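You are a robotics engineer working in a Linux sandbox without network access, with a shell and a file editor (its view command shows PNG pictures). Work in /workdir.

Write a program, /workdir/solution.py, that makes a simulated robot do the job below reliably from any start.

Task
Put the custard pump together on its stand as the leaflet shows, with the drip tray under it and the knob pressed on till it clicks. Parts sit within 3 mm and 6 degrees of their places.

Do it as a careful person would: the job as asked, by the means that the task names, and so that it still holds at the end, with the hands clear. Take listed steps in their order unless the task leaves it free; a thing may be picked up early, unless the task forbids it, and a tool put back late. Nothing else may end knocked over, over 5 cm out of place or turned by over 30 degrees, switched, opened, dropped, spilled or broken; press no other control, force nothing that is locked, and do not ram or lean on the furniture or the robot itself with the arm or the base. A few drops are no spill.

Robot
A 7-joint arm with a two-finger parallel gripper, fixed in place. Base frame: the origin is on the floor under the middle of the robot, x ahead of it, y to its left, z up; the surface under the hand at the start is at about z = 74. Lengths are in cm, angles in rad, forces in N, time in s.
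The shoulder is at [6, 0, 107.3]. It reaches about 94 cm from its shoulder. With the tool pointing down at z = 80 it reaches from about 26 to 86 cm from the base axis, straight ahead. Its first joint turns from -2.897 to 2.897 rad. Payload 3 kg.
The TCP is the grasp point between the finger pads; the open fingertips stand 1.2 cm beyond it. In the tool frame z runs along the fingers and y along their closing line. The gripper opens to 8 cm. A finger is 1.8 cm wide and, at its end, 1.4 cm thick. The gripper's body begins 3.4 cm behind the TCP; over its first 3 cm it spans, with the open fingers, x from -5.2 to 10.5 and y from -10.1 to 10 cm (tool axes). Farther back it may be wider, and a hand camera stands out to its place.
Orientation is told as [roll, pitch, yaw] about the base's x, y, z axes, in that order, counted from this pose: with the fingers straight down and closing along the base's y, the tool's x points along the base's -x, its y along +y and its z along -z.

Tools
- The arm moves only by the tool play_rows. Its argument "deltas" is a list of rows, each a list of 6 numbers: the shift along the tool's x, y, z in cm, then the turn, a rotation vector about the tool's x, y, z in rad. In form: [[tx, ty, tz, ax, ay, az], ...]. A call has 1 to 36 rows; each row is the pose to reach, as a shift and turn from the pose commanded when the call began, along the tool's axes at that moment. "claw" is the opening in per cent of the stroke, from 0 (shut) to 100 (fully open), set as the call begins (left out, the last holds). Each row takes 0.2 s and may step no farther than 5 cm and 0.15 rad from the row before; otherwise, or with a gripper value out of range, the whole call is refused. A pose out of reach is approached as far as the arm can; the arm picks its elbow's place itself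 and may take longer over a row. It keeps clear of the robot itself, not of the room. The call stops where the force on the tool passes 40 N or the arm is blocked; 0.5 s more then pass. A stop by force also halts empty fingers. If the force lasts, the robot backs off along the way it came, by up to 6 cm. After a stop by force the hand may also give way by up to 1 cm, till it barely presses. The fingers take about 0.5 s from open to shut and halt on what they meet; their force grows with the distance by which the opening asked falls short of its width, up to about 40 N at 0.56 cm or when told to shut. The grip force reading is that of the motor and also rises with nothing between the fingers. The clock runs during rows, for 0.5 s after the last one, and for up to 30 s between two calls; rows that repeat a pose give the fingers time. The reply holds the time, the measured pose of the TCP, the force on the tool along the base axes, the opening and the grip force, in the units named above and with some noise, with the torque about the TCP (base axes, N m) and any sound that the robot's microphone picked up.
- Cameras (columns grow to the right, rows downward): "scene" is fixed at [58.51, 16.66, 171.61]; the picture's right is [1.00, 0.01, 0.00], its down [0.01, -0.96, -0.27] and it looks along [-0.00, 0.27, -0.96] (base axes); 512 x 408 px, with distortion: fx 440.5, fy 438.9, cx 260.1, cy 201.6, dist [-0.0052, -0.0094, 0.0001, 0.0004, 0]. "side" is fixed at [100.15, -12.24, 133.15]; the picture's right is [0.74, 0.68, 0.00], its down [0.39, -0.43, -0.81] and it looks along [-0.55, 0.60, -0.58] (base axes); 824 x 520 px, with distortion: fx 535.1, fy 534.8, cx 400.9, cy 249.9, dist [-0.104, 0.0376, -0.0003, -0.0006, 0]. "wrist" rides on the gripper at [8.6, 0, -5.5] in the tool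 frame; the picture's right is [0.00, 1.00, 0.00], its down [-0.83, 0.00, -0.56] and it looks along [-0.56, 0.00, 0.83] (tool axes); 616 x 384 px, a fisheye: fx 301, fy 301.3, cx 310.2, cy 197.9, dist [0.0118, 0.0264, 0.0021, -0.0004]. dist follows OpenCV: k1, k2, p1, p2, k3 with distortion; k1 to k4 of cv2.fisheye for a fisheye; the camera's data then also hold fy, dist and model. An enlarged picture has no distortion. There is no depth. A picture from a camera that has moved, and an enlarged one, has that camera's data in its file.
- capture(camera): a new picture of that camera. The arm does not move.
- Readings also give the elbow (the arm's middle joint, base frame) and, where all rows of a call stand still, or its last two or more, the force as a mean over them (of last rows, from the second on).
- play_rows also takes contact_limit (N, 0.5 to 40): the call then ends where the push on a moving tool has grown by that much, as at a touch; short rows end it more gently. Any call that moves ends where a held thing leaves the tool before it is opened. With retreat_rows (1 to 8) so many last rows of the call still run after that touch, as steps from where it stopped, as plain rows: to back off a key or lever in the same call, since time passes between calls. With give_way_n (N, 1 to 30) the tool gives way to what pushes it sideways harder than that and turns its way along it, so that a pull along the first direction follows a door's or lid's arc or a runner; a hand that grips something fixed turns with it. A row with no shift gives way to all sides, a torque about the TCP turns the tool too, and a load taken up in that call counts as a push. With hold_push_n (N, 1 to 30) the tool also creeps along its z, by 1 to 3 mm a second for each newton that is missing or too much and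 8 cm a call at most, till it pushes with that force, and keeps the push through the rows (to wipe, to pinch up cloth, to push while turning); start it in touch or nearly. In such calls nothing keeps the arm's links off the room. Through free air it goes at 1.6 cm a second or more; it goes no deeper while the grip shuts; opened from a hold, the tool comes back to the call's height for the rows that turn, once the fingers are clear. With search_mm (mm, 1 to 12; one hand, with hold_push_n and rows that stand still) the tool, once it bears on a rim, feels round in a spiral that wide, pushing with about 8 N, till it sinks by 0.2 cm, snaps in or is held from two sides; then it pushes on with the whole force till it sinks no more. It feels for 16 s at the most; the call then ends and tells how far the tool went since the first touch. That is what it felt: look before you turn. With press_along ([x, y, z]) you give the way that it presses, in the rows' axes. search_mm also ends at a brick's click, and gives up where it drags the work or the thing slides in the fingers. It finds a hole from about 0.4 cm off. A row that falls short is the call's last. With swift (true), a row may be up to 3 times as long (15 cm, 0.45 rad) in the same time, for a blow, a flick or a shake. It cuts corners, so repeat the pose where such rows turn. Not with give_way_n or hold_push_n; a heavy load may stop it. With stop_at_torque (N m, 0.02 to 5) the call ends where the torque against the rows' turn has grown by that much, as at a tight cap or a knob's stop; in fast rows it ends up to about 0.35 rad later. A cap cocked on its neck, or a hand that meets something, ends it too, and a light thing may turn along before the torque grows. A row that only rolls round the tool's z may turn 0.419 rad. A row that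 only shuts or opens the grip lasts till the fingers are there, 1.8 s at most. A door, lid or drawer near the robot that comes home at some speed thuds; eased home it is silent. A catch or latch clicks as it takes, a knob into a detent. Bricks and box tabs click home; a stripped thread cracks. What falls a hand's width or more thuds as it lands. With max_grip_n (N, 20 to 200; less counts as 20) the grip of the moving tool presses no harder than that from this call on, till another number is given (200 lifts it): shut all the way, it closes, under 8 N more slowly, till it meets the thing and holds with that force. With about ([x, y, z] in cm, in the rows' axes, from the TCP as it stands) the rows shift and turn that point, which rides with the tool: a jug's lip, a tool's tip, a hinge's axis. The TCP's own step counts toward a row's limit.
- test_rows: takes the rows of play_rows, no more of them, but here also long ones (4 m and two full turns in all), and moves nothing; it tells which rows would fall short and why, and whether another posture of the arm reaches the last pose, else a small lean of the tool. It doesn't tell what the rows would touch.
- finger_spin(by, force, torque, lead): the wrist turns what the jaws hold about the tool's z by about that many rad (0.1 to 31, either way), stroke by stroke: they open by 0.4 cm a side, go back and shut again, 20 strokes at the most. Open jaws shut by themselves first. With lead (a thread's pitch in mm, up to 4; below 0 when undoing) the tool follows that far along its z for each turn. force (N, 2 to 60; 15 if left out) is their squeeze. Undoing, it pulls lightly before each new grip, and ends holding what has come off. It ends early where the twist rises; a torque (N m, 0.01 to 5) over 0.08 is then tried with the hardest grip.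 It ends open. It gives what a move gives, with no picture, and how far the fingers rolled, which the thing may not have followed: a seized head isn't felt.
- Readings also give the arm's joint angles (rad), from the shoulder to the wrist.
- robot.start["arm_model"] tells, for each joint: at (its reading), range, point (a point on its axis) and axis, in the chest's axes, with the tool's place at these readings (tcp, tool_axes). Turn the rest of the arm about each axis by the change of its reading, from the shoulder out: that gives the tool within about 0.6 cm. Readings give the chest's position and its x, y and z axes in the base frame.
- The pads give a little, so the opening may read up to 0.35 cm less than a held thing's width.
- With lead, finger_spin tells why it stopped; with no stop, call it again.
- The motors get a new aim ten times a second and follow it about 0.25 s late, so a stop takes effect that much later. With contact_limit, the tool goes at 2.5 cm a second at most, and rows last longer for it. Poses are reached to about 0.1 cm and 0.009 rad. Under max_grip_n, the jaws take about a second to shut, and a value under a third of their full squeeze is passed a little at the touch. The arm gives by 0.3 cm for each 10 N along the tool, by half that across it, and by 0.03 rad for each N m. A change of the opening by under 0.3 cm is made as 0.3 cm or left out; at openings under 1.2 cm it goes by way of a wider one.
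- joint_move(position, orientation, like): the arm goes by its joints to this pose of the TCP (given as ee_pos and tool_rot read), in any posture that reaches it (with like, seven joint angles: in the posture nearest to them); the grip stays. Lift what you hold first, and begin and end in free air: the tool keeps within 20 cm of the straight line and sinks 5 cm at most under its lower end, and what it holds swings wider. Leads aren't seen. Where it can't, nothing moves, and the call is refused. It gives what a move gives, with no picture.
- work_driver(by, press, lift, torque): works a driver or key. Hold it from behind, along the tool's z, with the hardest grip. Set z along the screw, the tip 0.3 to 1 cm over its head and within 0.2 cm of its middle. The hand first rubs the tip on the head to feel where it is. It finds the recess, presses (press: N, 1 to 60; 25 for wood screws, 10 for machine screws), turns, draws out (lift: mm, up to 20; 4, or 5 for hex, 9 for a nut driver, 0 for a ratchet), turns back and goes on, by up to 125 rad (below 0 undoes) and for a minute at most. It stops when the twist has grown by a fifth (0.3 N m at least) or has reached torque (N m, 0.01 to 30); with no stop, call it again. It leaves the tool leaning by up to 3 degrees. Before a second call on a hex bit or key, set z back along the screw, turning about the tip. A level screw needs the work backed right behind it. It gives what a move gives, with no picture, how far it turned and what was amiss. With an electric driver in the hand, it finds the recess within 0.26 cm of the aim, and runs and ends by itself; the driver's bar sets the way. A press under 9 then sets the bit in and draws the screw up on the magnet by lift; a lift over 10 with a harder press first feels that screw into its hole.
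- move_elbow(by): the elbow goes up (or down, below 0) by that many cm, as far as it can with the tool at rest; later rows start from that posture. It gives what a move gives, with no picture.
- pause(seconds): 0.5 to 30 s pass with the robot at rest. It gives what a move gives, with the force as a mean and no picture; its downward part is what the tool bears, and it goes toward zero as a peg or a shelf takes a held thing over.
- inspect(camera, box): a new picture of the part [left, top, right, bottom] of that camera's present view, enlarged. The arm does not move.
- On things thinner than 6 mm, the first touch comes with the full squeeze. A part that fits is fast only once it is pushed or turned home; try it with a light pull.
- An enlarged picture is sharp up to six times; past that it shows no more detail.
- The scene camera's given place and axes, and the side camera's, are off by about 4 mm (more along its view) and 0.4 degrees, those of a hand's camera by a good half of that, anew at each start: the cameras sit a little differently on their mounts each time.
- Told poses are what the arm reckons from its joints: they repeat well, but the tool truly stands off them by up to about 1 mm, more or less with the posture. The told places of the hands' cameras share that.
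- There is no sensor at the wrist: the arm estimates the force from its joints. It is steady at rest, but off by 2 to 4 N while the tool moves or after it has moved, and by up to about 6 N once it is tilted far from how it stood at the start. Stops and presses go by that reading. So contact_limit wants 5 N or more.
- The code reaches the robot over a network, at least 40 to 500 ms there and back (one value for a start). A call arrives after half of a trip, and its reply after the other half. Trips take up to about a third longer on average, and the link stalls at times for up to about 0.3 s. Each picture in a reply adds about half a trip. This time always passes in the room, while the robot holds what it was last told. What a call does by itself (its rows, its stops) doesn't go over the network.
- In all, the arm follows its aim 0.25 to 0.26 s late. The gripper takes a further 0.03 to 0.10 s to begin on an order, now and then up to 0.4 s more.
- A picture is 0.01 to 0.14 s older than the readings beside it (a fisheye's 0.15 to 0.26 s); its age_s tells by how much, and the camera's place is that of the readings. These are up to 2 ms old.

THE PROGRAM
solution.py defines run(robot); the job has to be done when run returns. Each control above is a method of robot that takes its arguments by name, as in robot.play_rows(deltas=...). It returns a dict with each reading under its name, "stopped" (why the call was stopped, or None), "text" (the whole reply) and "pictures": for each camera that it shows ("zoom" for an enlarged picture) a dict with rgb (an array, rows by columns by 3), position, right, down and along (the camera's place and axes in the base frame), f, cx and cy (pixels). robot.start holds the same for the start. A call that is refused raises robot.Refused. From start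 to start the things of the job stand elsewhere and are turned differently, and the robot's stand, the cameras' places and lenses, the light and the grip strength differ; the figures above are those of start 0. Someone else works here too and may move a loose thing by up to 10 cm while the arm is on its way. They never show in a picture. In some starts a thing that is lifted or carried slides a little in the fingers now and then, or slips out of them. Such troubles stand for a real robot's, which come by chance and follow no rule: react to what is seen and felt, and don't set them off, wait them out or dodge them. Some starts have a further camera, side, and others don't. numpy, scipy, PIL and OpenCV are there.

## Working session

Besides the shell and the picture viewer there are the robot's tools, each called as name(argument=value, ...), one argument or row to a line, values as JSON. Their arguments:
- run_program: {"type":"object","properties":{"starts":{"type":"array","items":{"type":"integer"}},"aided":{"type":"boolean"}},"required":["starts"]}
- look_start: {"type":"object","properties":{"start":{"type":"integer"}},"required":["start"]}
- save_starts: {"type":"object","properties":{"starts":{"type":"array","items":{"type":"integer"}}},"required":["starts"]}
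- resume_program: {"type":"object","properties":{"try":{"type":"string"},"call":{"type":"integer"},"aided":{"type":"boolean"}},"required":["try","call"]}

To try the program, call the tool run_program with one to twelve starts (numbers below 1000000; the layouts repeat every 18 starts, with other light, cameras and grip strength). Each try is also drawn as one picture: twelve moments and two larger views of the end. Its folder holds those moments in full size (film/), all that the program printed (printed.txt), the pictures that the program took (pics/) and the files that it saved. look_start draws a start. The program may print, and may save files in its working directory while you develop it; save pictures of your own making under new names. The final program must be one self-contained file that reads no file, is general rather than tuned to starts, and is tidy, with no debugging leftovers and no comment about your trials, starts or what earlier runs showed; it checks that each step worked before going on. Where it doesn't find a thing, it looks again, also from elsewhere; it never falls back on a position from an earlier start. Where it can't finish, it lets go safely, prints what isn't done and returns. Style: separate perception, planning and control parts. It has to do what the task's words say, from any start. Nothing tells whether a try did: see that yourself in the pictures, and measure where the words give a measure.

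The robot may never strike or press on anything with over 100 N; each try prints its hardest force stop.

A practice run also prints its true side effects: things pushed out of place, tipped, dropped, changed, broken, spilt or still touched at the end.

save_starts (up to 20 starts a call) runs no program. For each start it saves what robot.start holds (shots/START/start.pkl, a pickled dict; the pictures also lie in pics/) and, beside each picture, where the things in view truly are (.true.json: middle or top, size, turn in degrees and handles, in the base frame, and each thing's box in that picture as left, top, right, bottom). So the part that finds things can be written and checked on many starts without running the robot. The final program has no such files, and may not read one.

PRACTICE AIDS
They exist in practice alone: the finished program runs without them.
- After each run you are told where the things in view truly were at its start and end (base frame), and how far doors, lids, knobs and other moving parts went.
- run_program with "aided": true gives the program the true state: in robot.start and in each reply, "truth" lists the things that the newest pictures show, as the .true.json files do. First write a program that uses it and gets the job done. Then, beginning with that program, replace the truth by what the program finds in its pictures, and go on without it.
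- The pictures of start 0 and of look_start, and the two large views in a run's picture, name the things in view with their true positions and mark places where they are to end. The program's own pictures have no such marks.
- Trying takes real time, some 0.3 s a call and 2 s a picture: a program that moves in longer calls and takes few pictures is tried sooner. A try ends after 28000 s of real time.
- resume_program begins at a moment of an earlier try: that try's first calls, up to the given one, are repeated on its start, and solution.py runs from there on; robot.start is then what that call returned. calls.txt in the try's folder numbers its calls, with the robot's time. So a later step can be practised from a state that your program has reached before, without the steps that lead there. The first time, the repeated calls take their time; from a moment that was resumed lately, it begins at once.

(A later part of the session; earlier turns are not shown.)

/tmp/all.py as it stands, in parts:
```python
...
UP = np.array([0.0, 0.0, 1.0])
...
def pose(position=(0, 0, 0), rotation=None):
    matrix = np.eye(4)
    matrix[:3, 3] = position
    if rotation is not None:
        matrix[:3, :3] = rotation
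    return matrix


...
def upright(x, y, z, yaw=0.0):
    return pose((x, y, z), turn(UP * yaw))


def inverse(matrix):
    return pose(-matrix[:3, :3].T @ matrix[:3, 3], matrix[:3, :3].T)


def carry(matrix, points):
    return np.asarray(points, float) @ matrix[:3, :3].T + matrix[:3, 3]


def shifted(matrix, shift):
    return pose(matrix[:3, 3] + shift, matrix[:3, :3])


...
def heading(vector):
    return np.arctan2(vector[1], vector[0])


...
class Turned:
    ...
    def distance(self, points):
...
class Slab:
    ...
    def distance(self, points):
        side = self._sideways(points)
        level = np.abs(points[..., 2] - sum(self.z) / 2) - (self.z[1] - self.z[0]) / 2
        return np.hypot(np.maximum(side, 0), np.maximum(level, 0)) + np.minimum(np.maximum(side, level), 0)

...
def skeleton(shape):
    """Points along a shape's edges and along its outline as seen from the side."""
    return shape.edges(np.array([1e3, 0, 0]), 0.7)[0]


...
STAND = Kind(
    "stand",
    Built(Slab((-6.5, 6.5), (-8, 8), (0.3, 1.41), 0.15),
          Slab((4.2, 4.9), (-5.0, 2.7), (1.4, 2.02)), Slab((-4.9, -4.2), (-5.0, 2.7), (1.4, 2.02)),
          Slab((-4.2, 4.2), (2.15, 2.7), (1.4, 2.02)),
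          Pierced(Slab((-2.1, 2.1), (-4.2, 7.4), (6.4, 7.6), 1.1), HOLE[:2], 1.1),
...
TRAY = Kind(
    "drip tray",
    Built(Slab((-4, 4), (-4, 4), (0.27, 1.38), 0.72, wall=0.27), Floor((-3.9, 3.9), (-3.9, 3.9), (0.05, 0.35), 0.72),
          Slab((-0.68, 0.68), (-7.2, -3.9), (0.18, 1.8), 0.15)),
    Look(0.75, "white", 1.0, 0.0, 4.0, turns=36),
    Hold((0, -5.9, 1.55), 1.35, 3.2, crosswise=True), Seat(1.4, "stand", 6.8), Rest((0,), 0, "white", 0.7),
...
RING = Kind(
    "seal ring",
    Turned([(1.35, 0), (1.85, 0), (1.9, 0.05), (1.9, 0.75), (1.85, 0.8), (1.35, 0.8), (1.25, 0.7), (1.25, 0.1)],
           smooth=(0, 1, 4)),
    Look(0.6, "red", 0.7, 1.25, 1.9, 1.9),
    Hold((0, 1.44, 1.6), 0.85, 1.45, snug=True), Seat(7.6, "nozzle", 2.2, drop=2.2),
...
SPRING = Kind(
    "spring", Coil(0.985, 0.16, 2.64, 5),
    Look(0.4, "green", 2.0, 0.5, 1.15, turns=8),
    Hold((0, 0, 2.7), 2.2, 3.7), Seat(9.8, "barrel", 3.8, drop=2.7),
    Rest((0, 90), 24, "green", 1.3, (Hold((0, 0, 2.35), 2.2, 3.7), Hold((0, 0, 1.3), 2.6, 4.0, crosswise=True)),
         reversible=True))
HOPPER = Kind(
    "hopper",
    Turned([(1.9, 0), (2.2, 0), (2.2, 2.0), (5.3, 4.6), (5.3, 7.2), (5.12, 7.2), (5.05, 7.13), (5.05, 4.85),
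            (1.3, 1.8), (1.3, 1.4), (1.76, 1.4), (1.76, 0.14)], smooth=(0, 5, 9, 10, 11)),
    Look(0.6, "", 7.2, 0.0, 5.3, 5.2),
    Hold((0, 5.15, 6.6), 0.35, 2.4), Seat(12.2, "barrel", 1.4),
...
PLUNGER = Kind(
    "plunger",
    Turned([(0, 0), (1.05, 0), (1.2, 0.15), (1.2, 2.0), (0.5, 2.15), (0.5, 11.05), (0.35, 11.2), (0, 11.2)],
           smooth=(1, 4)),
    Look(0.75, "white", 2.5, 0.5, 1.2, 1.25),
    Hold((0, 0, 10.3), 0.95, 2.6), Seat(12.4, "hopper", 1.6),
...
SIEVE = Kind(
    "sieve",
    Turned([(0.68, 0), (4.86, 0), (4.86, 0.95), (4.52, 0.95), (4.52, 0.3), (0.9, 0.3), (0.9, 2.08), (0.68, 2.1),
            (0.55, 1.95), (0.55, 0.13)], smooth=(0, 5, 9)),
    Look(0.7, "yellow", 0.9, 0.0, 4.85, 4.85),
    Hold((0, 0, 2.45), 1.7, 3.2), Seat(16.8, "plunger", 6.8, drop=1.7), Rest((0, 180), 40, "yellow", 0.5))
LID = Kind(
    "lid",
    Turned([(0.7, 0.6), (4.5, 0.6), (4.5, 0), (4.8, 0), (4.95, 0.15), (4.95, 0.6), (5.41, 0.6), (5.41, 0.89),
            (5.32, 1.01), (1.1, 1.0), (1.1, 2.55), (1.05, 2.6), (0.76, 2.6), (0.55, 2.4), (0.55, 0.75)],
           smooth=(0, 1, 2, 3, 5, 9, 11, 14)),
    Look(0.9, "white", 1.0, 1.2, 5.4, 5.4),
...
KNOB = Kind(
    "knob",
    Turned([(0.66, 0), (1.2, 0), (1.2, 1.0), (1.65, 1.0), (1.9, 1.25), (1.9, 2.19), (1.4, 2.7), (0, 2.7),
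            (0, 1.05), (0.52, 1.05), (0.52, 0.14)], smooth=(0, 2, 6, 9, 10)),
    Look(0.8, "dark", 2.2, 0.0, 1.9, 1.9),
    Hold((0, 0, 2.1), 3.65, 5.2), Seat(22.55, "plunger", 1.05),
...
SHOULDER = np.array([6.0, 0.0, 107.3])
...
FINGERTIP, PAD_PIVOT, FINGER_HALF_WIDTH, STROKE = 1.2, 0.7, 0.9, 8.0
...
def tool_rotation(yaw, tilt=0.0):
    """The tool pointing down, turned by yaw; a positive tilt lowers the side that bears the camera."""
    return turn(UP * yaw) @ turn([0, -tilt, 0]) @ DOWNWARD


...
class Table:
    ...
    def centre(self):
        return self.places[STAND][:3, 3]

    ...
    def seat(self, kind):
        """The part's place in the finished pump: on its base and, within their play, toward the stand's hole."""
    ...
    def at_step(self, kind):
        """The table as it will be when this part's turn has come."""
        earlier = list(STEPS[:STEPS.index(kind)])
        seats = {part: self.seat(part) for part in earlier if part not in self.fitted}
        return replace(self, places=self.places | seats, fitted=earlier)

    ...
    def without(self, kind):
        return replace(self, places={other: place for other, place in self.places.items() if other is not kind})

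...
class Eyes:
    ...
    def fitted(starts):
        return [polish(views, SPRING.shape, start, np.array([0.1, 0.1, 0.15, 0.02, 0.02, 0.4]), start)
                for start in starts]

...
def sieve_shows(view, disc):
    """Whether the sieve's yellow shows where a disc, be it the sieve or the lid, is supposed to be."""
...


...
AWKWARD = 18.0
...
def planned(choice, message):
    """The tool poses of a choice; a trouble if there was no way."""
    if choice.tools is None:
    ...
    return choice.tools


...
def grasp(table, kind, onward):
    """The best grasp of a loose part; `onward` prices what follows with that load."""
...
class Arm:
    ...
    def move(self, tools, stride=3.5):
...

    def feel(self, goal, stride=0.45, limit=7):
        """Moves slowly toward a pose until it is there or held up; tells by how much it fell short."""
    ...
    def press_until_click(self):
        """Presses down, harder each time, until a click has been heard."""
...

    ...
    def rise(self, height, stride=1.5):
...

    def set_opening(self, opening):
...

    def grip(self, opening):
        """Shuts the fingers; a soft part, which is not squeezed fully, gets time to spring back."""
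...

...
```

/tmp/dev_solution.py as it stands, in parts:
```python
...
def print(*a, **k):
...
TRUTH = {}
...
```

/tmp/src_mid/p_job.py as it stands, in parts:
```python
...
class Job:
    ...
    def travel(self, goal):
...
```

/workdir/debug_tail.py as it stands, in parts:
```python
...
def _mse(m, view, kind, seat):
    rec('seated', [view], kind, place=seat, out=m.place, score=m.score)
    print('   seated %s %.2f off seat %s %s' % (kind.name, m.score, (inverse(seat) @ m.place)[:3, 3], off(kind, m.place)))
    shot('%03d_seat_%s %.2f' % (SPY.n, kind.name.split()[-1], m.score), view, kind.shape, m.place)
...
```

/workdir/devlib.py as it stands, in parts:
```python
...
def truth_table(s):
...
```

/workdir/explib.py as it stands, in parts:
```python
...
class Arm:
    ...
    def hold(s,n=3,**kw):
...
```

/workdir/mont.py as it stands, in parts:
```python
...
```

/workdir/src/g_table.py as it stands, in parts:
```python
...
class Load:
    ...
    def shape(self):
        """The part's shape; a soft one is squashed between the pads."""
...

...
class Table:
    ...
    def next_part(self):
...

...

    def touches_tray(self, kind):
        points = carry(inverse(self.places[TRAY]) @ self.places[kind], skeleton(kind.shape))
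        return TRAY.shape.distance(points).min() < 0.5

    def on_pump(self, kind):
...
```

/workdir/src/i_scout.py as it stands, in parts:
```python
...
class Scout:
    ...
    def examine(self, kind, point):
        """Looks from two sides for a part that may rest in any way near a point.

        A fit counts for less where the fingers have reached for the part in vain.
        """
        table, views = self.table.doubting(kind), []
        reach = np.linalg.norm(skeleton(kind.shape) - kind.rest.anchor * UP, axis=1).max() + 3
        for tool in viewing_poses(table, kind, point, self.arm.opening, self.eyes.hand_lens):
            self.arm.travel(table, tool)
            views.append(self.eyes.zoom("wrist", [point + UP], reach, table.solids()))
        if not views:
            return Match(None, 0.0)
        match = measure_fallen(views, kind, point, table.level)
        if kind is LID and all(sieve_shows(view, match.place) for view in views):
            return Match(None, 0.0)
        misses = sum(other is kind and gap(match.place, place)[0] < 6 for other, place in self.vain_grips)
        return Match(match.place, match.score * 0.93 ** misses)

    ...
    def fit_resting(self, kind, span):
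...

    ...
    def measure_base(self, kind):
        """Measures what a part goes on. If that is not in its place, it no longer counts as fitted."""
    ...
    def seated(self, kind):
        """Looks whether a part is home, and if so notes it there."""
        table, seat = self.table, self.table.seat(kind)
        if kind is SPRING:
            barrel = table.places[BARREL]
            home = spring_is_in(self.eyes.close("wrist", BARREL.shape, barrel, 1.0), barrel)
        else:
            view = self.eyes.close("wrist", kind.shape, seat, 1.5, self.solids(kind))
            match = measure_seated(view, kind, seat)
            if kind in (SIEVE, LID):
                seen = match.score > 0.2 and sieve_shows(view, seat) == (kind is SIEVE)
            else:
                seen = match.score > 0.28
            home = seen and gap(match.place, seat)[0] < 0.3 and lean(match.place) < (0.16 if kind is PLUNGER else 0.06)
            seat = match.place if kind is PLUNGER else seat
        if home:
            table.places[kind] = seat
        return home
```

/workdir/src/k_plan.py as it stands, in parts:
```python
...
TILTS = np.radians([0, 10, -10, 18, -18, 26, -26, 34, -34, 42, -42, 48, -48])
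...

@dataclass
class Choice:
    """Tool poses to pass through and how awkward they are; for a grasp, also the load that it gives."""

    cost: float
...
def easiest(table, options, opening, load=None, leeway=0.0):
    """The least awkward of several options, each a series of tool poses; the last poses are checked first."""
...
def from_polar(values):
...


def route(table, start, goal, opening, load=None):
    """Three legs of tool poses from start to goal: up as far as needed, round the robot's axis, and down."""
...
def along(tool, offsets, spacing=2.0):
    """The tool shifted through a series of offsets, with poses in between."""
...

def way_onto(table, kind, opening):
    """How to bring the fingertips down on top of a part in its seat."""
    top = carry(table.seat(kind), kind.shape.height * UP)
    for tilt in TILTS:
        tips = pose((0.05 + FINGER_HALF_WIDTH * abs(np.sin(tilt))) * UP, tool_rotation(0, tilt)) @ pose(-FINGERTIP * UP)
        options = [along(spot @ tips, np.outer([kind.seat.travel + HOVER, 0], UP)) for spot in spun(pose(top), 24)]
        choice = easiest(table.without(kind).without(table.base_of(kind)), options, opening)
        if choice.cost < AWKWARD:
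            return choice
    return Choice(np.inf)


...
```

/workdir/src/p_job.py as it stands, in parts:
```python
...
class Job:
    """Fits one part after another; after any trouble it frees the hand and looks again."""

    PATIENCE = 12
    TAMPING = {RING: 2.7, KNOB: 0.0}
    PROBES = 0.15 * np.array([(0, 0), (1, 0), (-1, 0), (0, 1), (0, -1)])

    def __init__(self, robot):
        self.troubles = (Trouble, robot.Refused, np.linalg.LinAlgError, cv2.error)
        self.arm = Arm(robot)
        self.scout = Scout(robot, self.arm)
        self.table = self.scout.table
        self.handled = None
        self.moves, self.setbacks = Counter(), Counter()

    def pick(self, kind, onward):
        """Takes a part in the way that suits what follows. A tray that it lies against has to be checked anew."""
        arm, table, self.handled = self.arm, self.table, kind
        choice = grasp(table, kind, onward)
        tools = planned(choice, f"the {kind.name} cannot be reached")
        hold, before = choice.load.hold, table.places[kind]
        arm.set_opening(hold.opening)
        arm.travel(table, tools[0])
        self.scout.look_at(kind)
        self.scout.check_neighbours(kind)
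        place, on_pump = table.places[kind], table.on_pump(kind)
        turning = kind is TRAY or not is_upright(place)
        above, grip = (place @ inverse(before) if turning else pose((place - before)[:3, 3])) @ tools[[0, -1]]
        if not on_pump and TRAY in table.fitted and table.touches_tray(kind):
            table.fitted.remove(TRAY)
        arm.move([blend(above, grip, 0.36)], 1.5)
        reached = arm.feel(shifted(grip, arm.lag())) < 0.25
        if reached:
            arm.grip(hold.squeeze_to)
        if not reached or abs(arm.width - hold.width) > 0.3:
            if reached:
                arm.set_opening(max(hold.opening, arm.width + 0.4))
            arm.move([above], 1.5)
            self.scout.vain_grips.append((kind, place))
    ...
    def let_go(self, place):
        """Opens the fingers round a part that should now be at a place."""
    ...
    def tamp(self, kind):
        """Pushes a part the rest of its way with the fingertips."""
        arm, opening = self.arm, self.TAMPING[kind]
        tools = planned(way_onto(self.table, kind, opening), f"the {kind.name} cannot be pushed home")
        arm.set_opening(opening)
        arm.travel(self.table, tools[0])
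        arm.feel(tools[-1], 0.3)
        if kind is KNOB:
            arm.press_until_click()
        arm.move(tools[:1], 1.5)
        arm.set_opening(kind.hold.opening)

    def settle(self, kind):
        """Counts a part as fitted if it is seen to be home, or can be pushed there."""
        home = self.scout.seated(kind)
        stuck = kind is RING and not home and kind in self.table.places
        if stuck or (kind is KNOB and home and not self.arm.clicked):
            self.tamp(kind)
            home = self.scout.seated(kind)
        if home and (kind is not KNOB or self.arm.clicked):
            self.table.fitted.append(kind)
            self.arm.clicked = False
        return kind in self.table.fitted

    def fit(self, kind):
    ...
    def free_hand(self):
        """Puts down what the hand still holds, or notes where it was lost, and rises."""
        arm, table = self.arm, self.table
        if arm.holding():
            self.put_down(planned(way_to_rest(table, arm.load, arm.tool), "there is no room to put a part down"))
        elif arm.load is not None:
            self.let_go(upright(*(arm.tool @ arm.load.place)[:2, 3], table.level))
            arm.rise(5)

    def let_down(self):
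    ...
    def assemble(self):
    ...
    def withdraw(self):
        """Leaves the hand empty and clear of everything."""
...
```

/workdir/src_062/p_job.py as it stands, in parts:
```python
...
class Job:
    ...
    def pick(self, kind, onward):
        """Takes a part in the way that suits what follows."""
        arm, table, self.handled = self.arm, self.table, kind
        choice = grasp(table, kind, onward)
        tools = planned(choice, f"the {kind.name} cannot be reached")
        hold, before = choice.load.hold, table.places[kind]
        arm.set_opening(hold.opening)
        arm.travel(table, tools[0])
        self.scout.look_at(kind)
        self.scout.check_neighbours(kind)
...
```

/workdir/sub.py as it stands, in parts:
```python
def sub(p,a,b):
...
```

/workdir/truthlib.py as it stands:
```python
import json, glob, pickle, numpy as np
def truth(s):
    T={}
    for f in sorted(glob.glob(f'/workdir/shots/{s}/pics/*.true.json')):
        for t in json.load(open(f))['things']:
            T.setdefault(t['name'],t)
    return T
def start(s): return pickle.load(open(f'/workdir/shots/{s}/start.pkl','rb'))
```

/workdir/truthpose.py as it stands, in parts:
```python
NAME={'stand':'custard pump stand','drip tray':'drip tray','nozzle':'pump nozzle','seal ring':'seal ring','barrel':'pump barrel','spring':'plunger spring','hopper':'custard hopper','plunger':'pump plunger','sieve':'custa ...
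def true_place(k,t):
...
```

```bash
cd /workdir && grep -h "seated drip" runs/0[4-7]*/log.txt | awk '{$1="";$2="";$3="";print}' | sed 's/off seat//; s/  */ /g' | tail -70; for r in 116 117; do echo; grep -v "^  #" runs/078_start$r/log.txt | sed -n '/PLANTING/,$p' | grep -v "find\|placed\|neigh" | cut -c1-170 | head -40; done
```

```text
 0.42 [-0.01 0. 0.1 ] err [-0.04 -0.06 0.02] tilt 0.4/0 yaw 0.3
 0.44 [0.04 0.01 0.09] err [-0.01 -0.1 -0.02] tilt 0.2/0 yaw -0.1
 0.47 [ 0.01 -0. 0.13] err [0.07 0.04 0.01] tilt 0.2/0 yaw 0.4
 0.58 [0.08 0.05 0.04] err [-0.15 0.08 -0.12] tilt 0.1/0 yaw 0.2
 0.45 [-0.07 0.05 0.1 ] err [-0.16 0.13 -0.09] tilt 0.3/0 yaw 0.2
 0.44 [-0.03 0.03 0.04] err [-0.02 -0.02 -0.07] tilt 0.3/0 yaw 0.2
 0.48 [-0.11 0.04 0.06] err [ 0.03 -0.04 -0.1 ] tilt 0.1/0 yaw 0.2
 0.43 [-0.02 0.05 0.08] err [-0.01 0. -0.1 ] tilt 0.1/0 yaw -0.5
 0.45 [ 0. -0.01 0.13] err [0.05 0.03 0.05] tilt 0.2/0 yaw -0.4
 0.34 [0.24 0.08 0.29] err [ 0.32 -0.08 0.2 ] tilt 3.7/0 yaw -0.9
 0.40 [0.08 0.06 0.06] err [ 0.14 0.03 -0.06] tilt 0.6/0 yaw -0.3
 0.45 [-0.05 0.07 0.12] err [0.03 0.03 0.02] tilt 0.3/0 yaw -0.1
 0.45 [0.01 0.05 0.11] err [ 0.07 0.09 -0. ] tilt 0.3/0 yaw -0.3
 0.44 [-0.09 0.02 0.02] err [ 0.02 0.03 -0.1 ] tilt 0.1/0 yaw 0.2
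 0.45 [-0.02 0.09 0.06] err [ 0. 0.05 -0.05] tilt 0.2/0 yaw 0.2
 0.43 [ 0.08 0.28 -0.01] err [ 0.07 -0.07 -0.15] tilt 0.2/0 yaw 0.1
 0.44 [0.05 0.09 0.02] err [-0.05 0.03 -0.05] tilt 0.1/0 yaw 0.0
 0.44 [0.05 0.04 0.07] err [0.07 0.06 0.01] tilt 0.1/0 yaw 0.3
 0.47 [ 0.08 -0.03 0.07] err [ 0. 0.01 -0.09] tilt 0.1/0 yaw -0.5
 0.44 [0.02 0.1 0.07] err [ 0.02 0.05 -0.04] tilt 0.1/0 yaw 0.5
 0.46 [-0.01 0.01 0.11] err [-0.08 0.14 0.04] tilt 0.1/0 yaw -0.1

PLANTING [ 3.3 -4.9  0. ]
Looking again: PLANTED part lost.
FREE_HAND  (after #118)
SURVEY barrel (after #118)
   resting plunger 0.35 moved [ 0.  0. -0.] err [-0.21  0.46 -0.01] tilt 0.0/0
   resting plunger 0.00 moved [-0.01  0.25  0.  ] err [-3.85  4.84 -0.01] tilt 0.0/0
   strays barrel 0.83@[28. 11.] 0.66@[64. 29.] 0.62@[52.  5.] true ([65.2, 28.4, 75.7], 90)
   strays barrel 0.80@[14. 20.] 0.73@[43. 53.] 0.72@[14. 11.] true ([65.2, 28.4, 75.7], 90)
EXAMINE barrel (after #128)
   fallen barrel 0.37 lead [64.3 28.9 74. ] err [ 0.01 -0.01 -0.01] tilt 89.6/90 cpu 26
   preparation ('barrel', array([68.8, 24.6, 74. ]), 0) cpu 2.9
PUT_ASIDE barrel (after #137)
PICK barrel (after #137)
   resting barrel 0.45 moved [-0.07  0.09 -0.02] err [-0.07  0.07 -0.03] tilt 89.6/90
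   held barrel 0.54/0.00 slid [ 0.03  0.01 -0.07] turn [-0.   -0.28  0.  ] err [-0.07 -0.    0.01] tilt 90.7/90 nom err [-0.11  0.04 -0.03] 
   held barrel 0.57/0.54 slid [-0.06  0.01  0.05] turn [0.   0.41 0.  ] err [ 0.05  0.06 -0.08] tilt 0.4/179 nom err [ 0.02  0.08 -0.06] 
   resting barrel 0.56 moved [-0.08  0.06 -0.03] err [-0.02  0.06 -0.04] tilt 0.0/180
   preparation None cpu 0.7
FIT barrel (after #159)
PICK barrel (after #159)
   resting barrel 0.50 moved [ 0.02 -0.    0.01] err [-0.    0.05 -0.04] tilt 0.0/180
   held barrel 0.48/0.00 slid [ 0.    0.03 -0.04] turn [-0.24  0.02 -0.  ] err [0.   0.03 0.  ] tilt 0.0/180 nom err [ 0.01  0.02 -0.04] 
   held barrel 0.46/0.48 slid [-0.02 -0.02 -0.03] turn [0.   0.06 0.  ] err [ 0.01  0.04 -0.02] tilt 0.0/180 nom err [-0.01  0.03 -0.09] 
   resting nozzle 0.51 moved [-0.01  0.07 -0.01] err [-0.03  0.02  0.01] tilt 0.0/0
   seated barrel 0.53 off seat [-0.02  0.05  0.01] err [-0.04  0.02 -0.  ] tilt 0.1/180
   HOME True barrel [58.3, 36.7, 85.0] [82.4, 87.6] 180
Stopping: test over.
WITHDRAW  (after #182)
FREE_HAND  (after #182)
The pump barrel ['drip tray', 'nozzle', 'seal ring', 'barrel']
real time 520 cpu 131

PLANTING [-1.6 -5.7 -0. ]
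Looking again: PLANTED part lost.
FREE_HAND  (after #144)
SURVEY barrel (after #144)
   resting plunger 0.39 moved [-0.  0.  0.] err [-0.08 -0.    0.04] tilt 0.0/0
   resting plunger 0.03 moved [-0.19 -0.26  0.  ] err [-3.76  3.99  0.04] tilt 0.0/0
   strays barrel 0.50@[14.  8.] 0.47@[20.  7.] 0.42@[26. 14.] true ([79.2, 12.9, 77.1], 119)
   strays barrel 0.71@[14. 16.] 0.66@[14.  5.] 0.38@[53. 40.] true ([79.2, 12.9, 77.1], 119)
EXAMINE barrel (after #153)
   fallen barrel 0.01 lead [58.9 44.7 82.4] err [-22.23  33.05   8.99] tilt 35.0/119 cpu 27
EXAMINE barrel (after #161)
   fallen barrel 0.10 lead [53.3 39.9 74. ] err [-22.83  30.    -0.07] tilt 86.4/119 cpu 28
   strays barrel 0.36@[20. 24.] 0.36@[28. 37.] 0.36@[14.  9.] true ([79.2, 12.9, 77.1], 119)
   strays barrel 0.79@[44. 61.] 0.64@[14. 10.] 0.42@[14. 21.] true ([79.2, 12.9, 77.1], 119)
EXAMINE barrel (after #173)
   fallen barrel 0.10 lead [57.2 38.9 74. ] err [-20.88  28.86   0.3 ] tilt 89.9/119 cpu 30
EXAMINE barrel (after #181)
   fallen barrel 0.07 lead [43.7 61.5 74. ] err [-33.98  50.06   1.84] tilt 12.7/119 cpu 21
   strays barrel 0.75@[24. 40.] 0.73@[106.  20.] 0.73@[49. 56.] true ([79.2, 12.9, 77.1], 119)
EXAMINE barrel (after #192)
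   fallen barrel 0.14 lead [49.5 56.1 74. ] err [-31.1   45.84   1.11] tilt 34.0/119 cpu 26
EXAMINE barrel (after #201)
   fallen barrel 0.05 lead [54.6 39.6 77.3] err [-24.17  26.37   2.98] tilt 50.0/119 cpu 29
   strays barrel 0.90@[14. 49.] 0.74@[47. 56.] 0.71@[43. 59.] true ([79.2, 12.9, 77.1], 119)
EXAMINE barrel (after #212)
   fallen barrel 0.05 lead [46.9 55.7 74. ] err [-32.38  42.24  -0.11] tilt 50.0/119 cpu 18
EXAMINE barrel (after #218)
   fallen barrel 0.10 lead [43.5 59.3 74. ] err [-33.32  46.94   1.12] tilt 34.5/119 cpu 19
   strays barrel 0.82@[106.  20.] 0.76@[51. 57.] 0.65@[39. 24.] true ([79.2, 12.9, 77.1], 119)
EXAMINE barrel (after #226)
   fallen barrel 0.12 lead [51.5 57.3 74. ] err [-31.05  46.28   1.29] tilt 32.6/119 cpu 27
EXAMINE barrel (after #238)
   fallen barrel 0.11 lead [39.5 23.7 74. ] err [-41.15  12.51  -0.6 ] tilt 75.3/119 cpu 17
   seated barrel 0.02 off seat [-0.02  0.01  0.62] err [-20.33  31.75   8.54] tilt 0.9/119
   HOME False barrel [79.2, 12.9, 77.1] [74.1, 80.2] 119
   seated barrel 0.02 off seat [ 0.   -0.    0.79] err [-20.34  31.76   8.72] tilt 0.2/119
   HOME False barrel [79.2, 12.9, 77.1] [74.1, 80.2] 119
   resting nozzle 0.46 moved [-0.04  0.1   0.02] err [-0.06  0.13  0.07] tilt 0.0/0
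SURVEY barrel (after #251)
   resting plunger 0.39 moved [-0.  0.  0.] err [-0.08 -0.    0.04] tilt 0.0/0
```

```bash
cd /workdir && cat > t_refit.py <<'E'
exec(open('/workdir/devlib.py').read())
for s in range(18):
    row=[]
    for step in (SPRING,PLUNGER,KNOB):
        t=truth_table(s).at_step(step); t.places[TRAY]=t.seat(TRAY)@pose((0,-.5,0)); t.fitted.remove(TRAY)
        c=grasp(t,TRAY,way_in)
        row.append('%s %.0f tilt %s'%(step.name,c.cost,c.load and round(np.degrees(np.arccos(-c.tools[-1][2,2])))))
    print(s,*row,flush=True)
E
python3 t_refit.py
```

```text
0 spring 27 tilt 18 plunger inf tilt None knob inf tilt None
1 spring 18 tilt 26 plunger inf tilt None knob inf tilt None
2 spring 10 tilt 26 plunger inf tilt None knob inf tilt None
3 spring 20 tilt 18 plunger inf tilt None knob inf tilt None
4 spring inf tilt None plunger inf tilt None knob inf tilt None
5 spring 31 tilt 18 plunger inf tilt None knob inf tilt None
6 spring 23 tilt 18 plunger inf tilt None knob inf tilt None
7 spring 20 tilt 26 plunger inf tilt None knob inf tilt None
8 spring 18 tilt 26 plunger inf tilt None knob inf tilt None
9 spring 24 tilt 18 plunger inf tilt None knob inf tilt None
10 spring inf tilt None plunger inf tilt None knob inf tilt None
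11 spring 16 tilt 18 plunger inf tilt None knob inf tilt None
12 spring 19 tilt 18 plunger inf tilt None knob inf tilt None
13 spring 28 tilt 18 plunger inf tilt None knob inf tilt None
14 spring 14 tilt 26 plunger inf tilt None knob inf tilt None
15 spring 43 tilt 18 plunger inf tilt None knob inf tilt None
16 spring 10 tilt 26 plunger inf tilt None knob inf tilt None
17 spring 25 tilt 18 plunger inf tilt None knob inf tilt None
```

```bash
cd /workdir && cat src/c_robot.py src/a_head.py
```

```text
# ======================================================================================
# The robot's body
# ======================================================================================

SHOULDER = np.array([6.0, 0.0, 107.3])
UPPER_ARM, FOREARM, WRIST_OFFSET, TOOL_LENGTH = 32.66, 39.28, 8.8, 20.7
UPPER_KINK, FORE_KINK = 0.255, 0.212
TWIST_MIDDLE, TWIST_SPAN = -0.785, 2.78
FINGERTIP, PAD_PIVOT, FINGER_HALF_WIDTH, STROKE = 1.2, 0.7, 0.9, 8.0


def twist_within_range(angle):
    return wrap(angle - TWIST_MIDDLE) + TWIST_MIDDLE


class Posture:
    """Where the arm's joints are, with the elbow up, for an array of tool poses."""

    def __init__(self, tools):
        self.axis = tools[:, :3, 2]
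        self.neck = tools[:, :3, 3] - TOOL_LENGTH * self.axis
        self.forearm = outward = unit((self.neck - SHOULDER) * [1, 1, 0])
        for _ in range(8):
            square = np.cross(UP, outward)
            hinge = np.cross(self.axis, self.forearm)
            hinge = hinge * np.sign(dot(hinge, -square)) - 0.03 * square
            self.hinge = unit(hinge - dot(hinge, self.axis) * self.axis)
            ahead = np.cross(self.hinge, self.axis)
            self.wrist = self.neck - WRIST_OFFSET * ahead
            outward = unit((self.wrist - SHOULDER) * [1, 1, 0])
            span = np.linalg.norm(self.wrist - SHOULDER, axis=1, keepdims=True)
            pitch = np.arcsin((self.wrist - SHOULDER)[:, 2:] / span)
            rise, dip = (np.arccos(np.clip((near ** 2 + span ** 2 - far ** 2) / (2 * near * span), -1, 1))
                         for near, far in ((UPPER_ARM, FOREARM), (FOREARM, UPPER_ARM)))
            self.elbow = SHOULDER + UPPER_ARM * (np.cos(pitch + rise) * outward + np.sin(pitch + rise) * UP)
            self.forearm = np.cos(pitch - dip - FORE_KINK) * outward + np.sin(pitch - dip - FORE_KINK) * UP
        self.spare = UPPER_ARM + FOREARM - span[:, 0]
        self.joints = np.hstack([
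            np.arctan2(outward[:, 1:2], outward[:, :1]), np.pi / 2 - pitch - rise - UPPER_KINK, 0 * span,
            rise + dip + UPPER_KINK + FORE_KINK,
            np.arctan2(dot(np.cross(-square, self.hinge), self.forearm), dot(-square, self.hinge)),
            np.arctan2(dot(self.forearm, ahead), dot(self.forearm, self.axis)),
            twist_within_range(np.arctan2(dot(np.cross(-ahead, tools[:, :3, 0]), self.axis),
                                          dot(-ahead, tools[:, :3, 0])))])

    def balls(self):
        """Centres and radii of balls that cover the arm from the shoulder to the hand."""
        left, back, square = -self.hinge, -self.forearm, unit(np.cross(UP, self.wrist - SHOULDER))
        spots = [(self.wrist + aside * left, 5.3) for aside in (-3.3, 0, 4, 7.8)]
        spots += [(self.neck + along * self.axis, 5.0) for along in (-3.4, 0, 3, 6)]
        spots += [((self.neck + self.wrist) / 2, 5.3)]
        spots += [(self.wrist + along * back + aside * left, radius) for along, aside, radius in
                  ((4, 8.5, 4.5), (8, 8, 4.5), (12, 7, 4.5), (16, 5, 5),
                   (20, 2, 6), (24, 0, 6.2), (29, 0, 6.5), (34, 0, 7))]
        spots += [(self.elbow + aside * square, 6.0) for aside in (-5.5, 0, 5.5)]
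        spots += [(SHOULDER + share * (self.elbow - SHOULDER), 8.5) for share in np.linspace(0, 0.8, 5)]
        return np.stack([np.c_[centres, np.full(len(centres), radius)] for centres, radius in spots], axis=1)


def packed(x, y, z, radius, spacing):
    """Balls of one radius that fill a box, as rows of centre and radius."""
    axes = [np.linspace(low + radius, high - radius, int(np.ceil((high - low - 2 * radius) / spacing)) + 1)
            for low, high in (x, y, z)]
    return np.array([(*centre, radius) for centre in itertools.product(*axes)])


def finger_boxes(opening):
    boxes = (((-0.9, 0.9), (0.0, 1.4), (-0.8, 1.2)),
             ((-1.05, 1.05), (0.8, 2.2), (-2.0, -0.8)),
             ((-1.05, 1.05), (1.6, 2.8), (-3.4, -2.0)))
    return [(x, sorted(side * (opening / 2 + beyond) for beyond in y), z) for x, y, z in boxes for side in (-1, 1)]


def finger_screens(opening, tool):
    """The fingers as things that hide what is behind them, a little enlarged."""
    return [(Slab(*((low - 0.1, high + 0.1) for low, high in box)), tool) for box in finger_boxes(opening)]


@cache
def hand_balls(opening):
    """Balls that cover the hand, in the tool's axes, grown by the gap that each must keep."""
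    fingers = np.vstack([packed(*box, 0.1, 0.75) for box in finger_boxes(opening)])
    body = np.vstack([packed((-2.1, 2.1), (-10.3, 10.3), (-5.4, -3.4), 1.0, 1.2),
                      packed((-3.2, 3.2), (-10.3, 10.3), (-10.5, -4.8), 1.6, 1.7),
                      packed((-5.2, -2.5), (-1.7, 1.7), (-8.5, -4.5), 0.7, 1.2),
                      packed((7.4, 10.9), (-1.5, 1.5), (-8.0, -4.3), 0.9, 1.2),
                      packed((3.0, 9.0), (-1.2, 1.2), (-11.0, -6.5), 1.2, 1.5)])
    return np.vstack([fingers + [0, 0, 0, 0.1], body + [0, 0, 0, 0.5]])


def placed(balls, tools):
    """Balls that ride with the tool, for each of the tool poses."""
    centres = balls[:, :3] @ tools[:, :3, :3].transpose(0, 2, 1) + tools[:, None, :3, 3]
    return np.concatenate([centres, np.broadcast_to(balls[:, 3:], centres.shape[:2] + (1,))], axis=2)


def tool_rotation(yaw, tilt=0.0):
    """The tool pointing down, turned by yaw; a positive tilt lowers the side that bears the camera."""
    return turn(UP * yaw) @ turn([0, -tilt, 0]) @ DOWNWARD
"""Assembles the custard pump on its stand. Lengths are in cm, angles in rad, forces in N."""

import itertools
from collections import Counter
from dataclasses import dataclass, replace
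from functools import cache

import cv2
import numpy as np
from scipy.optimize import least_squares
from scipy.spatial.transform import Rotation

UP = np.array([0.0, 0.0, 1.0])
DOWNWARD = np.diag([-1.0, 1.0, -1.0])


class Trouble(Exception):
    """A step did not work out; the message says what was seen or felt, the weight how much patience it uses up."""

    def __init__(self, message, weight=1):
        super().__init__(message)
        self.weight = weight


class Impasse(Exception):
    """The job cannot be finished."""


# ======================================================================================
# Poses (4 x 4 matrices)
# ======================================================================================

def pose(position=(0, 0, 0), rotation=None):
    matrix = np.eye(4)
    matrix[:3, 3] = position
    if rotation is not None:
        matrix[:3, :3] = rotation
    return matrix


def turn(rotation_vector):
    return cv2.Rodrigues(np.array(rotation_vector, float))[0]


def turn_vector(rotation):
    return Rotation.from_matrix(rotation[:3, :3]).as_rotvec()


def upright(x, y, z, yaw=0.0):
    return pose((x, y, z), turn(UP * yaw))


def inverse(matrix):
    return pose(-matrix[:3, :3].T @ matrix[:3, 3], matrix[:3, :3].T)


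def carry(matrix, points):
    return np.asarray(points, float) @ matrix[:3, :3].T + matrix[:3, 3]


def shifted(matrix, shift):
    return pose(matrix[:3, 3] + shift, matrix[:3, :3])


def blend(first, last, share):
    spin = turn_vector(first[:3, :3].T @ last[:3, :3])
    return pose(first[:3, 3] + share * (last[:3, 3] - first[:3, 3]),
                first[:3, :3] @ turn(share * spin))


def gap(first, last):
    """Distance and angle between two poses."""
    return (np.linalg.norm(last[:3, 3] - first[:3, 3]),
            np.linalg.norm(turn_vector(first[:3, :3].T @ last[:3, :3])))


def unit(vectors):
    vectors = np.asarray(vectors, float)
    return vectors / np.maximum(np.linalg.norm(vectors, axis=-1, keepdims=True), 1e-9)


def dot(first, second):
    return np.sum(first * second, axis=-1, keepdims=True)


def wrap(angle):
    return (angle + np.pi) % (2 * np.pi) - np.pi


def heading(vector):
    return np.arctan2(vector[1], vector[0])


def lean(matrix):
    """Angle between a pose's z axis and the vertical."""
    return np.arccos(np.clip(matrix[2, 2], -1, 1))


def turn_onto(source, target):
    """The smallest rotation that takes one direction to another."""
    axis = np.cross(source, target)
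    return turn(unit(axis) * np.arctan2(np.linalg.norm(axis), np.dot(source, target)))
```

```bash
cd /workdir && python3 - <<'E'
from sub import sub
sub('k_plan.py','''def way_onto(table, kind, opening):
    """How to bring the fingertips down on top of a part in its seat."""
''','''def way_behind_tray(table):
    """How to push the tray along its rails, with the edge of the shut fingers against the end of its handle."""
    seat = table.seat(TRAY)
    out = 1.2 - carry(inverse(seat), table.places[TRAY][:3, 3])[1]
    tools = [seat @ pose(TRAY_PUSH_POINT, tool_rotation(np.sign(tilt) * np.pi / 2, tilt))
             @ pose((np.sign(tilt) * FINGER_HALF_WIDTH, 0, -FINGERTIP)) for tilt in TILTS[1:]]
    return easiest(table.without(TRAY), [along(tool, np.outer([-out, 0], seat[:3, 1])) for tool in tools], 0.0)


def way_onto(table, kind, opening):
    """How to bring the fingertips down on top of a part in its seat."""
''')
sub('k_plan.py','''

@dataclass
class Choice:''','''TRAY_PUSH_POINT = (0, -7.0, 1.2)


@dataclass
class Choice:''')
E
cat > t_refit.py <<'E'
exec(open('/workdir/devlib.py').read())
for s in range(18):
    row=[]
    for step in (RING,SPRING,PLUNGER,KNOB):
        t=truth_table(s).at_step(step); t.places[TRAY]=t.seat(TRAY)@pose((0,-.5,0)); t.fitted.remove(TRAY)
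        c=way_behind_tray(t)
        try: r=len(np.concatenate(route(t,from_polar([heading(t.centre()-SHOULDER),42,106,0,0,0]),c.tools[0],0.)))
        except Exception as e: r='NOROUTE'
        row.append('%s %.0f tilt %s %s |'%(step.name,c.cost,c.tools is not None and round(np.degrees(-np.arcsin(c.tools[-1][2,0]))),r))
    print(s,*row,flush=True)
E
python3 t_refit.py
```

```text
0 seal ring inf tilt False NOROUTE | spring inf tilt False NOROUTE | plunger 0 tilt 18 23 | knob 0 tilt 18 23 |
1 seal ring 0 tilt 10 26 | spring 0 tilt 10 26 | plunger 0 tilt 26 27 | knob 0 tilt 26 28 |
2 seal ring 0 tilt 10 26 | spring 0 tilt 26 26 | plunger 0 tilt 26 26 | knob 0 tilt 26 27 |
3 seal ring 0 tilt 10 30 | spring 0 tilt 10 30 | plunger 1 tilt 18 31 | knob 1 tilt 18 31 |
4 seal ring 2 tilt 10 24 | spring 2 tilt 10 24 | plunger 5 tilt 26 25 | knob 4 tilt 26 27 |
5 seal ring 0 tilt 10 26 | spring 0 tilt 10 26 | plunger 1 tilt 26 27 | knob 1 tilt 26 28 |
6 seal ring 0 tilt 10 25 | spring 0 tilt 10 25 | plunger 3 tilt 26 25 | knob 0 tilt 26 27 |
7 seal ring 1 tilt 10 40 | spring 1 tilt 10 40 | plunger 1 tilt 26 40 | knob 4 tilt 34 42 |
8 seal ring 0 tilt 10 25 | spring 0 tilt 10 25 | plunger 1 tilt 26 25 | knob 1 tilt 26 27 |
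9 seal ring 0 tilt 10 28 | spring 0 tilt 10 28 | plunger 3 tilt 18 29 | knob 2 tilt 26 29 |
10 seal ring 1 tilt 10 37 | spring 1 tilt 10 37 | plunger 3 tilt -48 39 | knob 3 tilt -48 39 |
11 seal ring 0 tilt 18 21 | spring 0 tilt 18 21 | plunger 0 tilt 18 23 | knob 0 tilt 18 23 |
12 seal ring 1 tilt 18 22 | spring 0 tilt 18 22 | plunger 0 tilt 18 24 | knob 1 tilt 18 24 |
13 seal ring 0 tilt 10 27 | spring 0 tilt 10 27 | plunger 6 tilt 18 29 | knob 6 tilt 18 29 |
14 seal ring 0 tilt 10 28 | spring 0 tilt 10 28 | plunger 1 tilt 26 28 | knob 1 tilt 26 29 |
15 seal ring inf tilt False NOROUTE | spring inf tilt False NOROUTE | plunger 3 tilt 26 26 | knob 3 tilt 26 27 |
16 seal ring 0 tilt 10 28 | spring 0 tilt 26 28 | plunger 0 tilt 26 28 | knob 0 tilt 26 29 |
17 seal ring 1 tilt 10 27 | spring 1 tilt 10 27 | plunger 3 tilt 18 28 | knob 2 tilt 18 28 |
```

```bash
cd /workdir && python3 - <<'E'
from sub import sub
sub('p_job.py','''    TAMPING = {RING: 2.7, KNOB: 0.0}''','''    TAMPING = {TRAY: 0.0, RING: 2.7, KNOB: 0.0}''')
sub('p_job.py','''        self.handled = None
''','''        self.handled, self.tray_jolted = None, False
''')
sub('p_job.py','''        """Takes a part in the way that suits what follows. A tray that it lies against has to be checked anew."""''','''        """Takes a part in the way that suits what follows."""''')
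sub('p_job.py','''        if not on_pump and TRAY in table.fitted and table.touches_tray(kind):
            table.fitted.remove(TRAY)
''','''        self.tray_jolted |= table.near_tray(kind, 0.5)
''')
sub('g_table.py','''    def touches_tray(self, kind):
        points = carry(inverse(self.places[TRAY]) @ self.places[kind], skeleton(kind.shape))
        return TRAY.shape.distance(points).min() < 0.5
''','''    def near_tray(self, kind, distance):
        """Whether a part is within a distance of the fitted tray."""
        points = carry(inverse(self.seat(TRAY)) @ self.places[kind], skeleton(kind.shape))
        return TRAY in self.fitted and TRAY.shape.distance(points).min() < distance
''')
sub('p_job.py','''        arm, opening = self.arm, self.TAMPING[kind]
        tools = planned(way_onto(self.table, kind, opening), f"the {kind.name} cannot be pushed home")
        arm.set_opening(opening)
        arm.travel(self.table, tools[0])
        arm.feel(tools[-1], 0.3)
        if kind is KNOB:
            arm.press_until_click()
        arm.move(tools[:1], 1.5)
        arm.set_opening(kind.hold.opening)

    def settle(self, kind):
        """Counts a part as fitted if it is seen to be home, or can be pushed there."""
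        home = self.scout.seated(kind)
        stuck = kind is RING and not home and kind in self.table.places
        if stuck or (kind is KNOB and home and not self.arm.clicked):
            self.tamp(kind)
            home = self.scout.seated(kind)
        if home and (kind is not KNOB or self.arm.clicked):
            self.table.fitted.append(kind)
            self.arm.clicked = False
        return kind in self.table.fitted
''','''        arm, table, opening, lookout = self.arm, self.table, self.TAMPING[kind], self.arm.aim
        way = way_behind_tray(table) if kind is TRAY else way_onto(table, kind, opening)
        tools = planned(way, f"the {kind.name} cannot be pushed home")
        arm.set_opening(opening)
        arm.travel(table, tools[0])
        arm.feel(tools[-1], 0.3)
        if kind is KNOB:
            arm.press_until_click()
        arm.move(tools[:1], 1.5)
        if kind is TRAY:
            arm.travel(table, lookout)
        arm.set_opening(kind.hold.opening)

    def wants_push(self, kind, home):
        if home or kind not in self.table.places:
            return home and kind is KNOB and not self.arm.clicked
        if kind is TRAY:
            return self.scout.tray_sticks_out() and way_behind_tray(self.table).cost < AWKWARD
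        return kind is RING

    def settle(self, kind):
        """Counts a part as fitted if it is seen to be home, or can be pushed there.

        If the part has fallen or lain near the tray, the tray is to be checked anew.
        """
        home = self.scout.seated(kind)
        if self.wants_push(kind, home):
            self.tamp(kind)
            home = self.scout.seated(kind)
        if home and (kind is not KNOB or self.arm.clicked):
            self.table.fitted = [part for part in self.table.fitted if not (part is TRAY and self.tray_jolted)] + [kind]
            self.arm.clicked = self.tray_jolted = False
        return kind in self.table.fitted
''')
sub('p_job.py','''            self.arm.travel(table, tool)
            if self.settle(kind):''','''            self.arm.travel(table, tool)
            if kind is TRAY:
                self.scout.measure_base(kind)
            if self.settle(kind):''')
sub('p_job.py','''        elif arm.load is not None:
            self.let_go(upright(*(arm.tool @ arm.load.place)[:2, 3], table.level))
            arm.rise(5)
''','''        elif (load := arm.load) is not None:
            self.let_go(upright(*(arm.tool @ load.place)[:2, 3], table.level))
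            self.tray_jolted |= table.near_tray(load.kind, 8)
            arm.rise(5)
''')
sub('i_scout.py','''            if kind in (SIEVE, LID):
                seen = match.score > 0.2 and sieve_shows(view, seat) == (kind is SIEVE)
            else:
                seen = match.score > 0.28
''','''            if kind in (SIEVE, LID):
                seen = match.score > 0.2 and sieve_shows(view, seat) == (kind is SIEVE)
            else:
                seen = match.score > 0.28 and (kind is not TRAY or (inverse(seat) @ match.place)[1, 3] > -0.15)
''')
open('src/i_scout.py','a').write('''
    def tray_sticks_out(self):
        """Measures the tray; True if it lies between the rails, short of its seat."""
        match = self.fit_resting(TRAY, 2.0)
        if match.score < 0.28:
            return False
        self.table.places[TRAY] = match.place
        across, inward, _ = (inverse(self.table.seat(TRAY)) @ match.place)[:3, 3]
        return abs(across) < 0.35 and -4 < inward < -0.1
''')
E
cat > exp_knock.py <<'E'
def _run(robot):
    job = Job(robot); table = job.table; scout = job.scout; arm = job.arm
    rng = np.random.default_rng(int(abs(robot.start['ee_pos'][0] * 1000 + robot.start['pictures']['scene']['f'] * 10)))
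    todo = [RING, HOPPER, LID, KNOB]; amounts = list(rng.permutation([0, 0.4, 0.8, 1.5]))
    adv = job.advance
    def true_off():
        robot.capture(camera='wrist')
        s = true_place(STAND, TRUTH[NAME['stand']]); t = true_place(TRAY, TRUTH[NAME['drip tray']])
        return (inverse(s) @ t)[:3, 3] + [0, 2, -1.4], s[:2, 3]
    def advance():
        kind = table.next_part()
        adv()
        if kind is TRAY and kind in table.fitted: print('TRAYOFF', *true_off())
        if todo and todo[0] in table.fitted:
            k = todo.pop(0); d = amounts.pop(0); way = way_behind_tray(table); ahead = table.seat(TRAY)[:3, 1]
            if d and way.tools is not None:
                arm.set_opening(2.6); back = arm.aim
                arm.travel(table, way.tools[0]); arm.feel(shifted(way.tools[-1], 0.9 * ahead + 0.0 * UP)); arm.grip(0)
                arm.move([shifted(arm.aim, -d * ahead)], 0.3); arm.set_opening(2.6); arm.move([shifted(arm.aim, -1.6 * ahead)], 0.5)
                arm.travel(table, back)
            print('PLANTED', k.name, d, *true_off())
            table.fitted.remove(TRAY)
    job.advance = advance
    try: job.assemble()
    except (Impasse, *job.troubles) as reason: print(f"Stopping: {reason}.")
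    job.withdraw(); print('The pump', len(table.fitted))
E
./mkexp.sh exp_knock.py; cat truthpose.py
```

```text
NAME={'stand':'custard pump stand','drip tray':'drip tray','nozzle':'pump nozzle','seal ring':'seal ring','barrel':'pump barrel','spring':'plunger spring','hopper':'custard hopper','plunger':'pump plunger','sieve':'custard sieve','lid':'hopper lid','knob':'plunger knob','parts holder':'pump parts holder'}
def true_place(k,t):
    P=upright(*t['centre'][:2],t['foot_top_z'][0],np.radians(t['yaw']))
    return P@pose((0,1.6,0)) if k is TRAY else P
def from_truth(job):
    table = job.table; t = TRUTH['custard pump stand']
    table.places[STAND] = place = upright(*t['centre'][:2], 74, np.radians(t['yaw']))
    table.others.append((LEAFLET, job.scout.eyes.overview('scene', place[:3, 3], 48, []).find_leaflet(place[:3, 3]).place))
```

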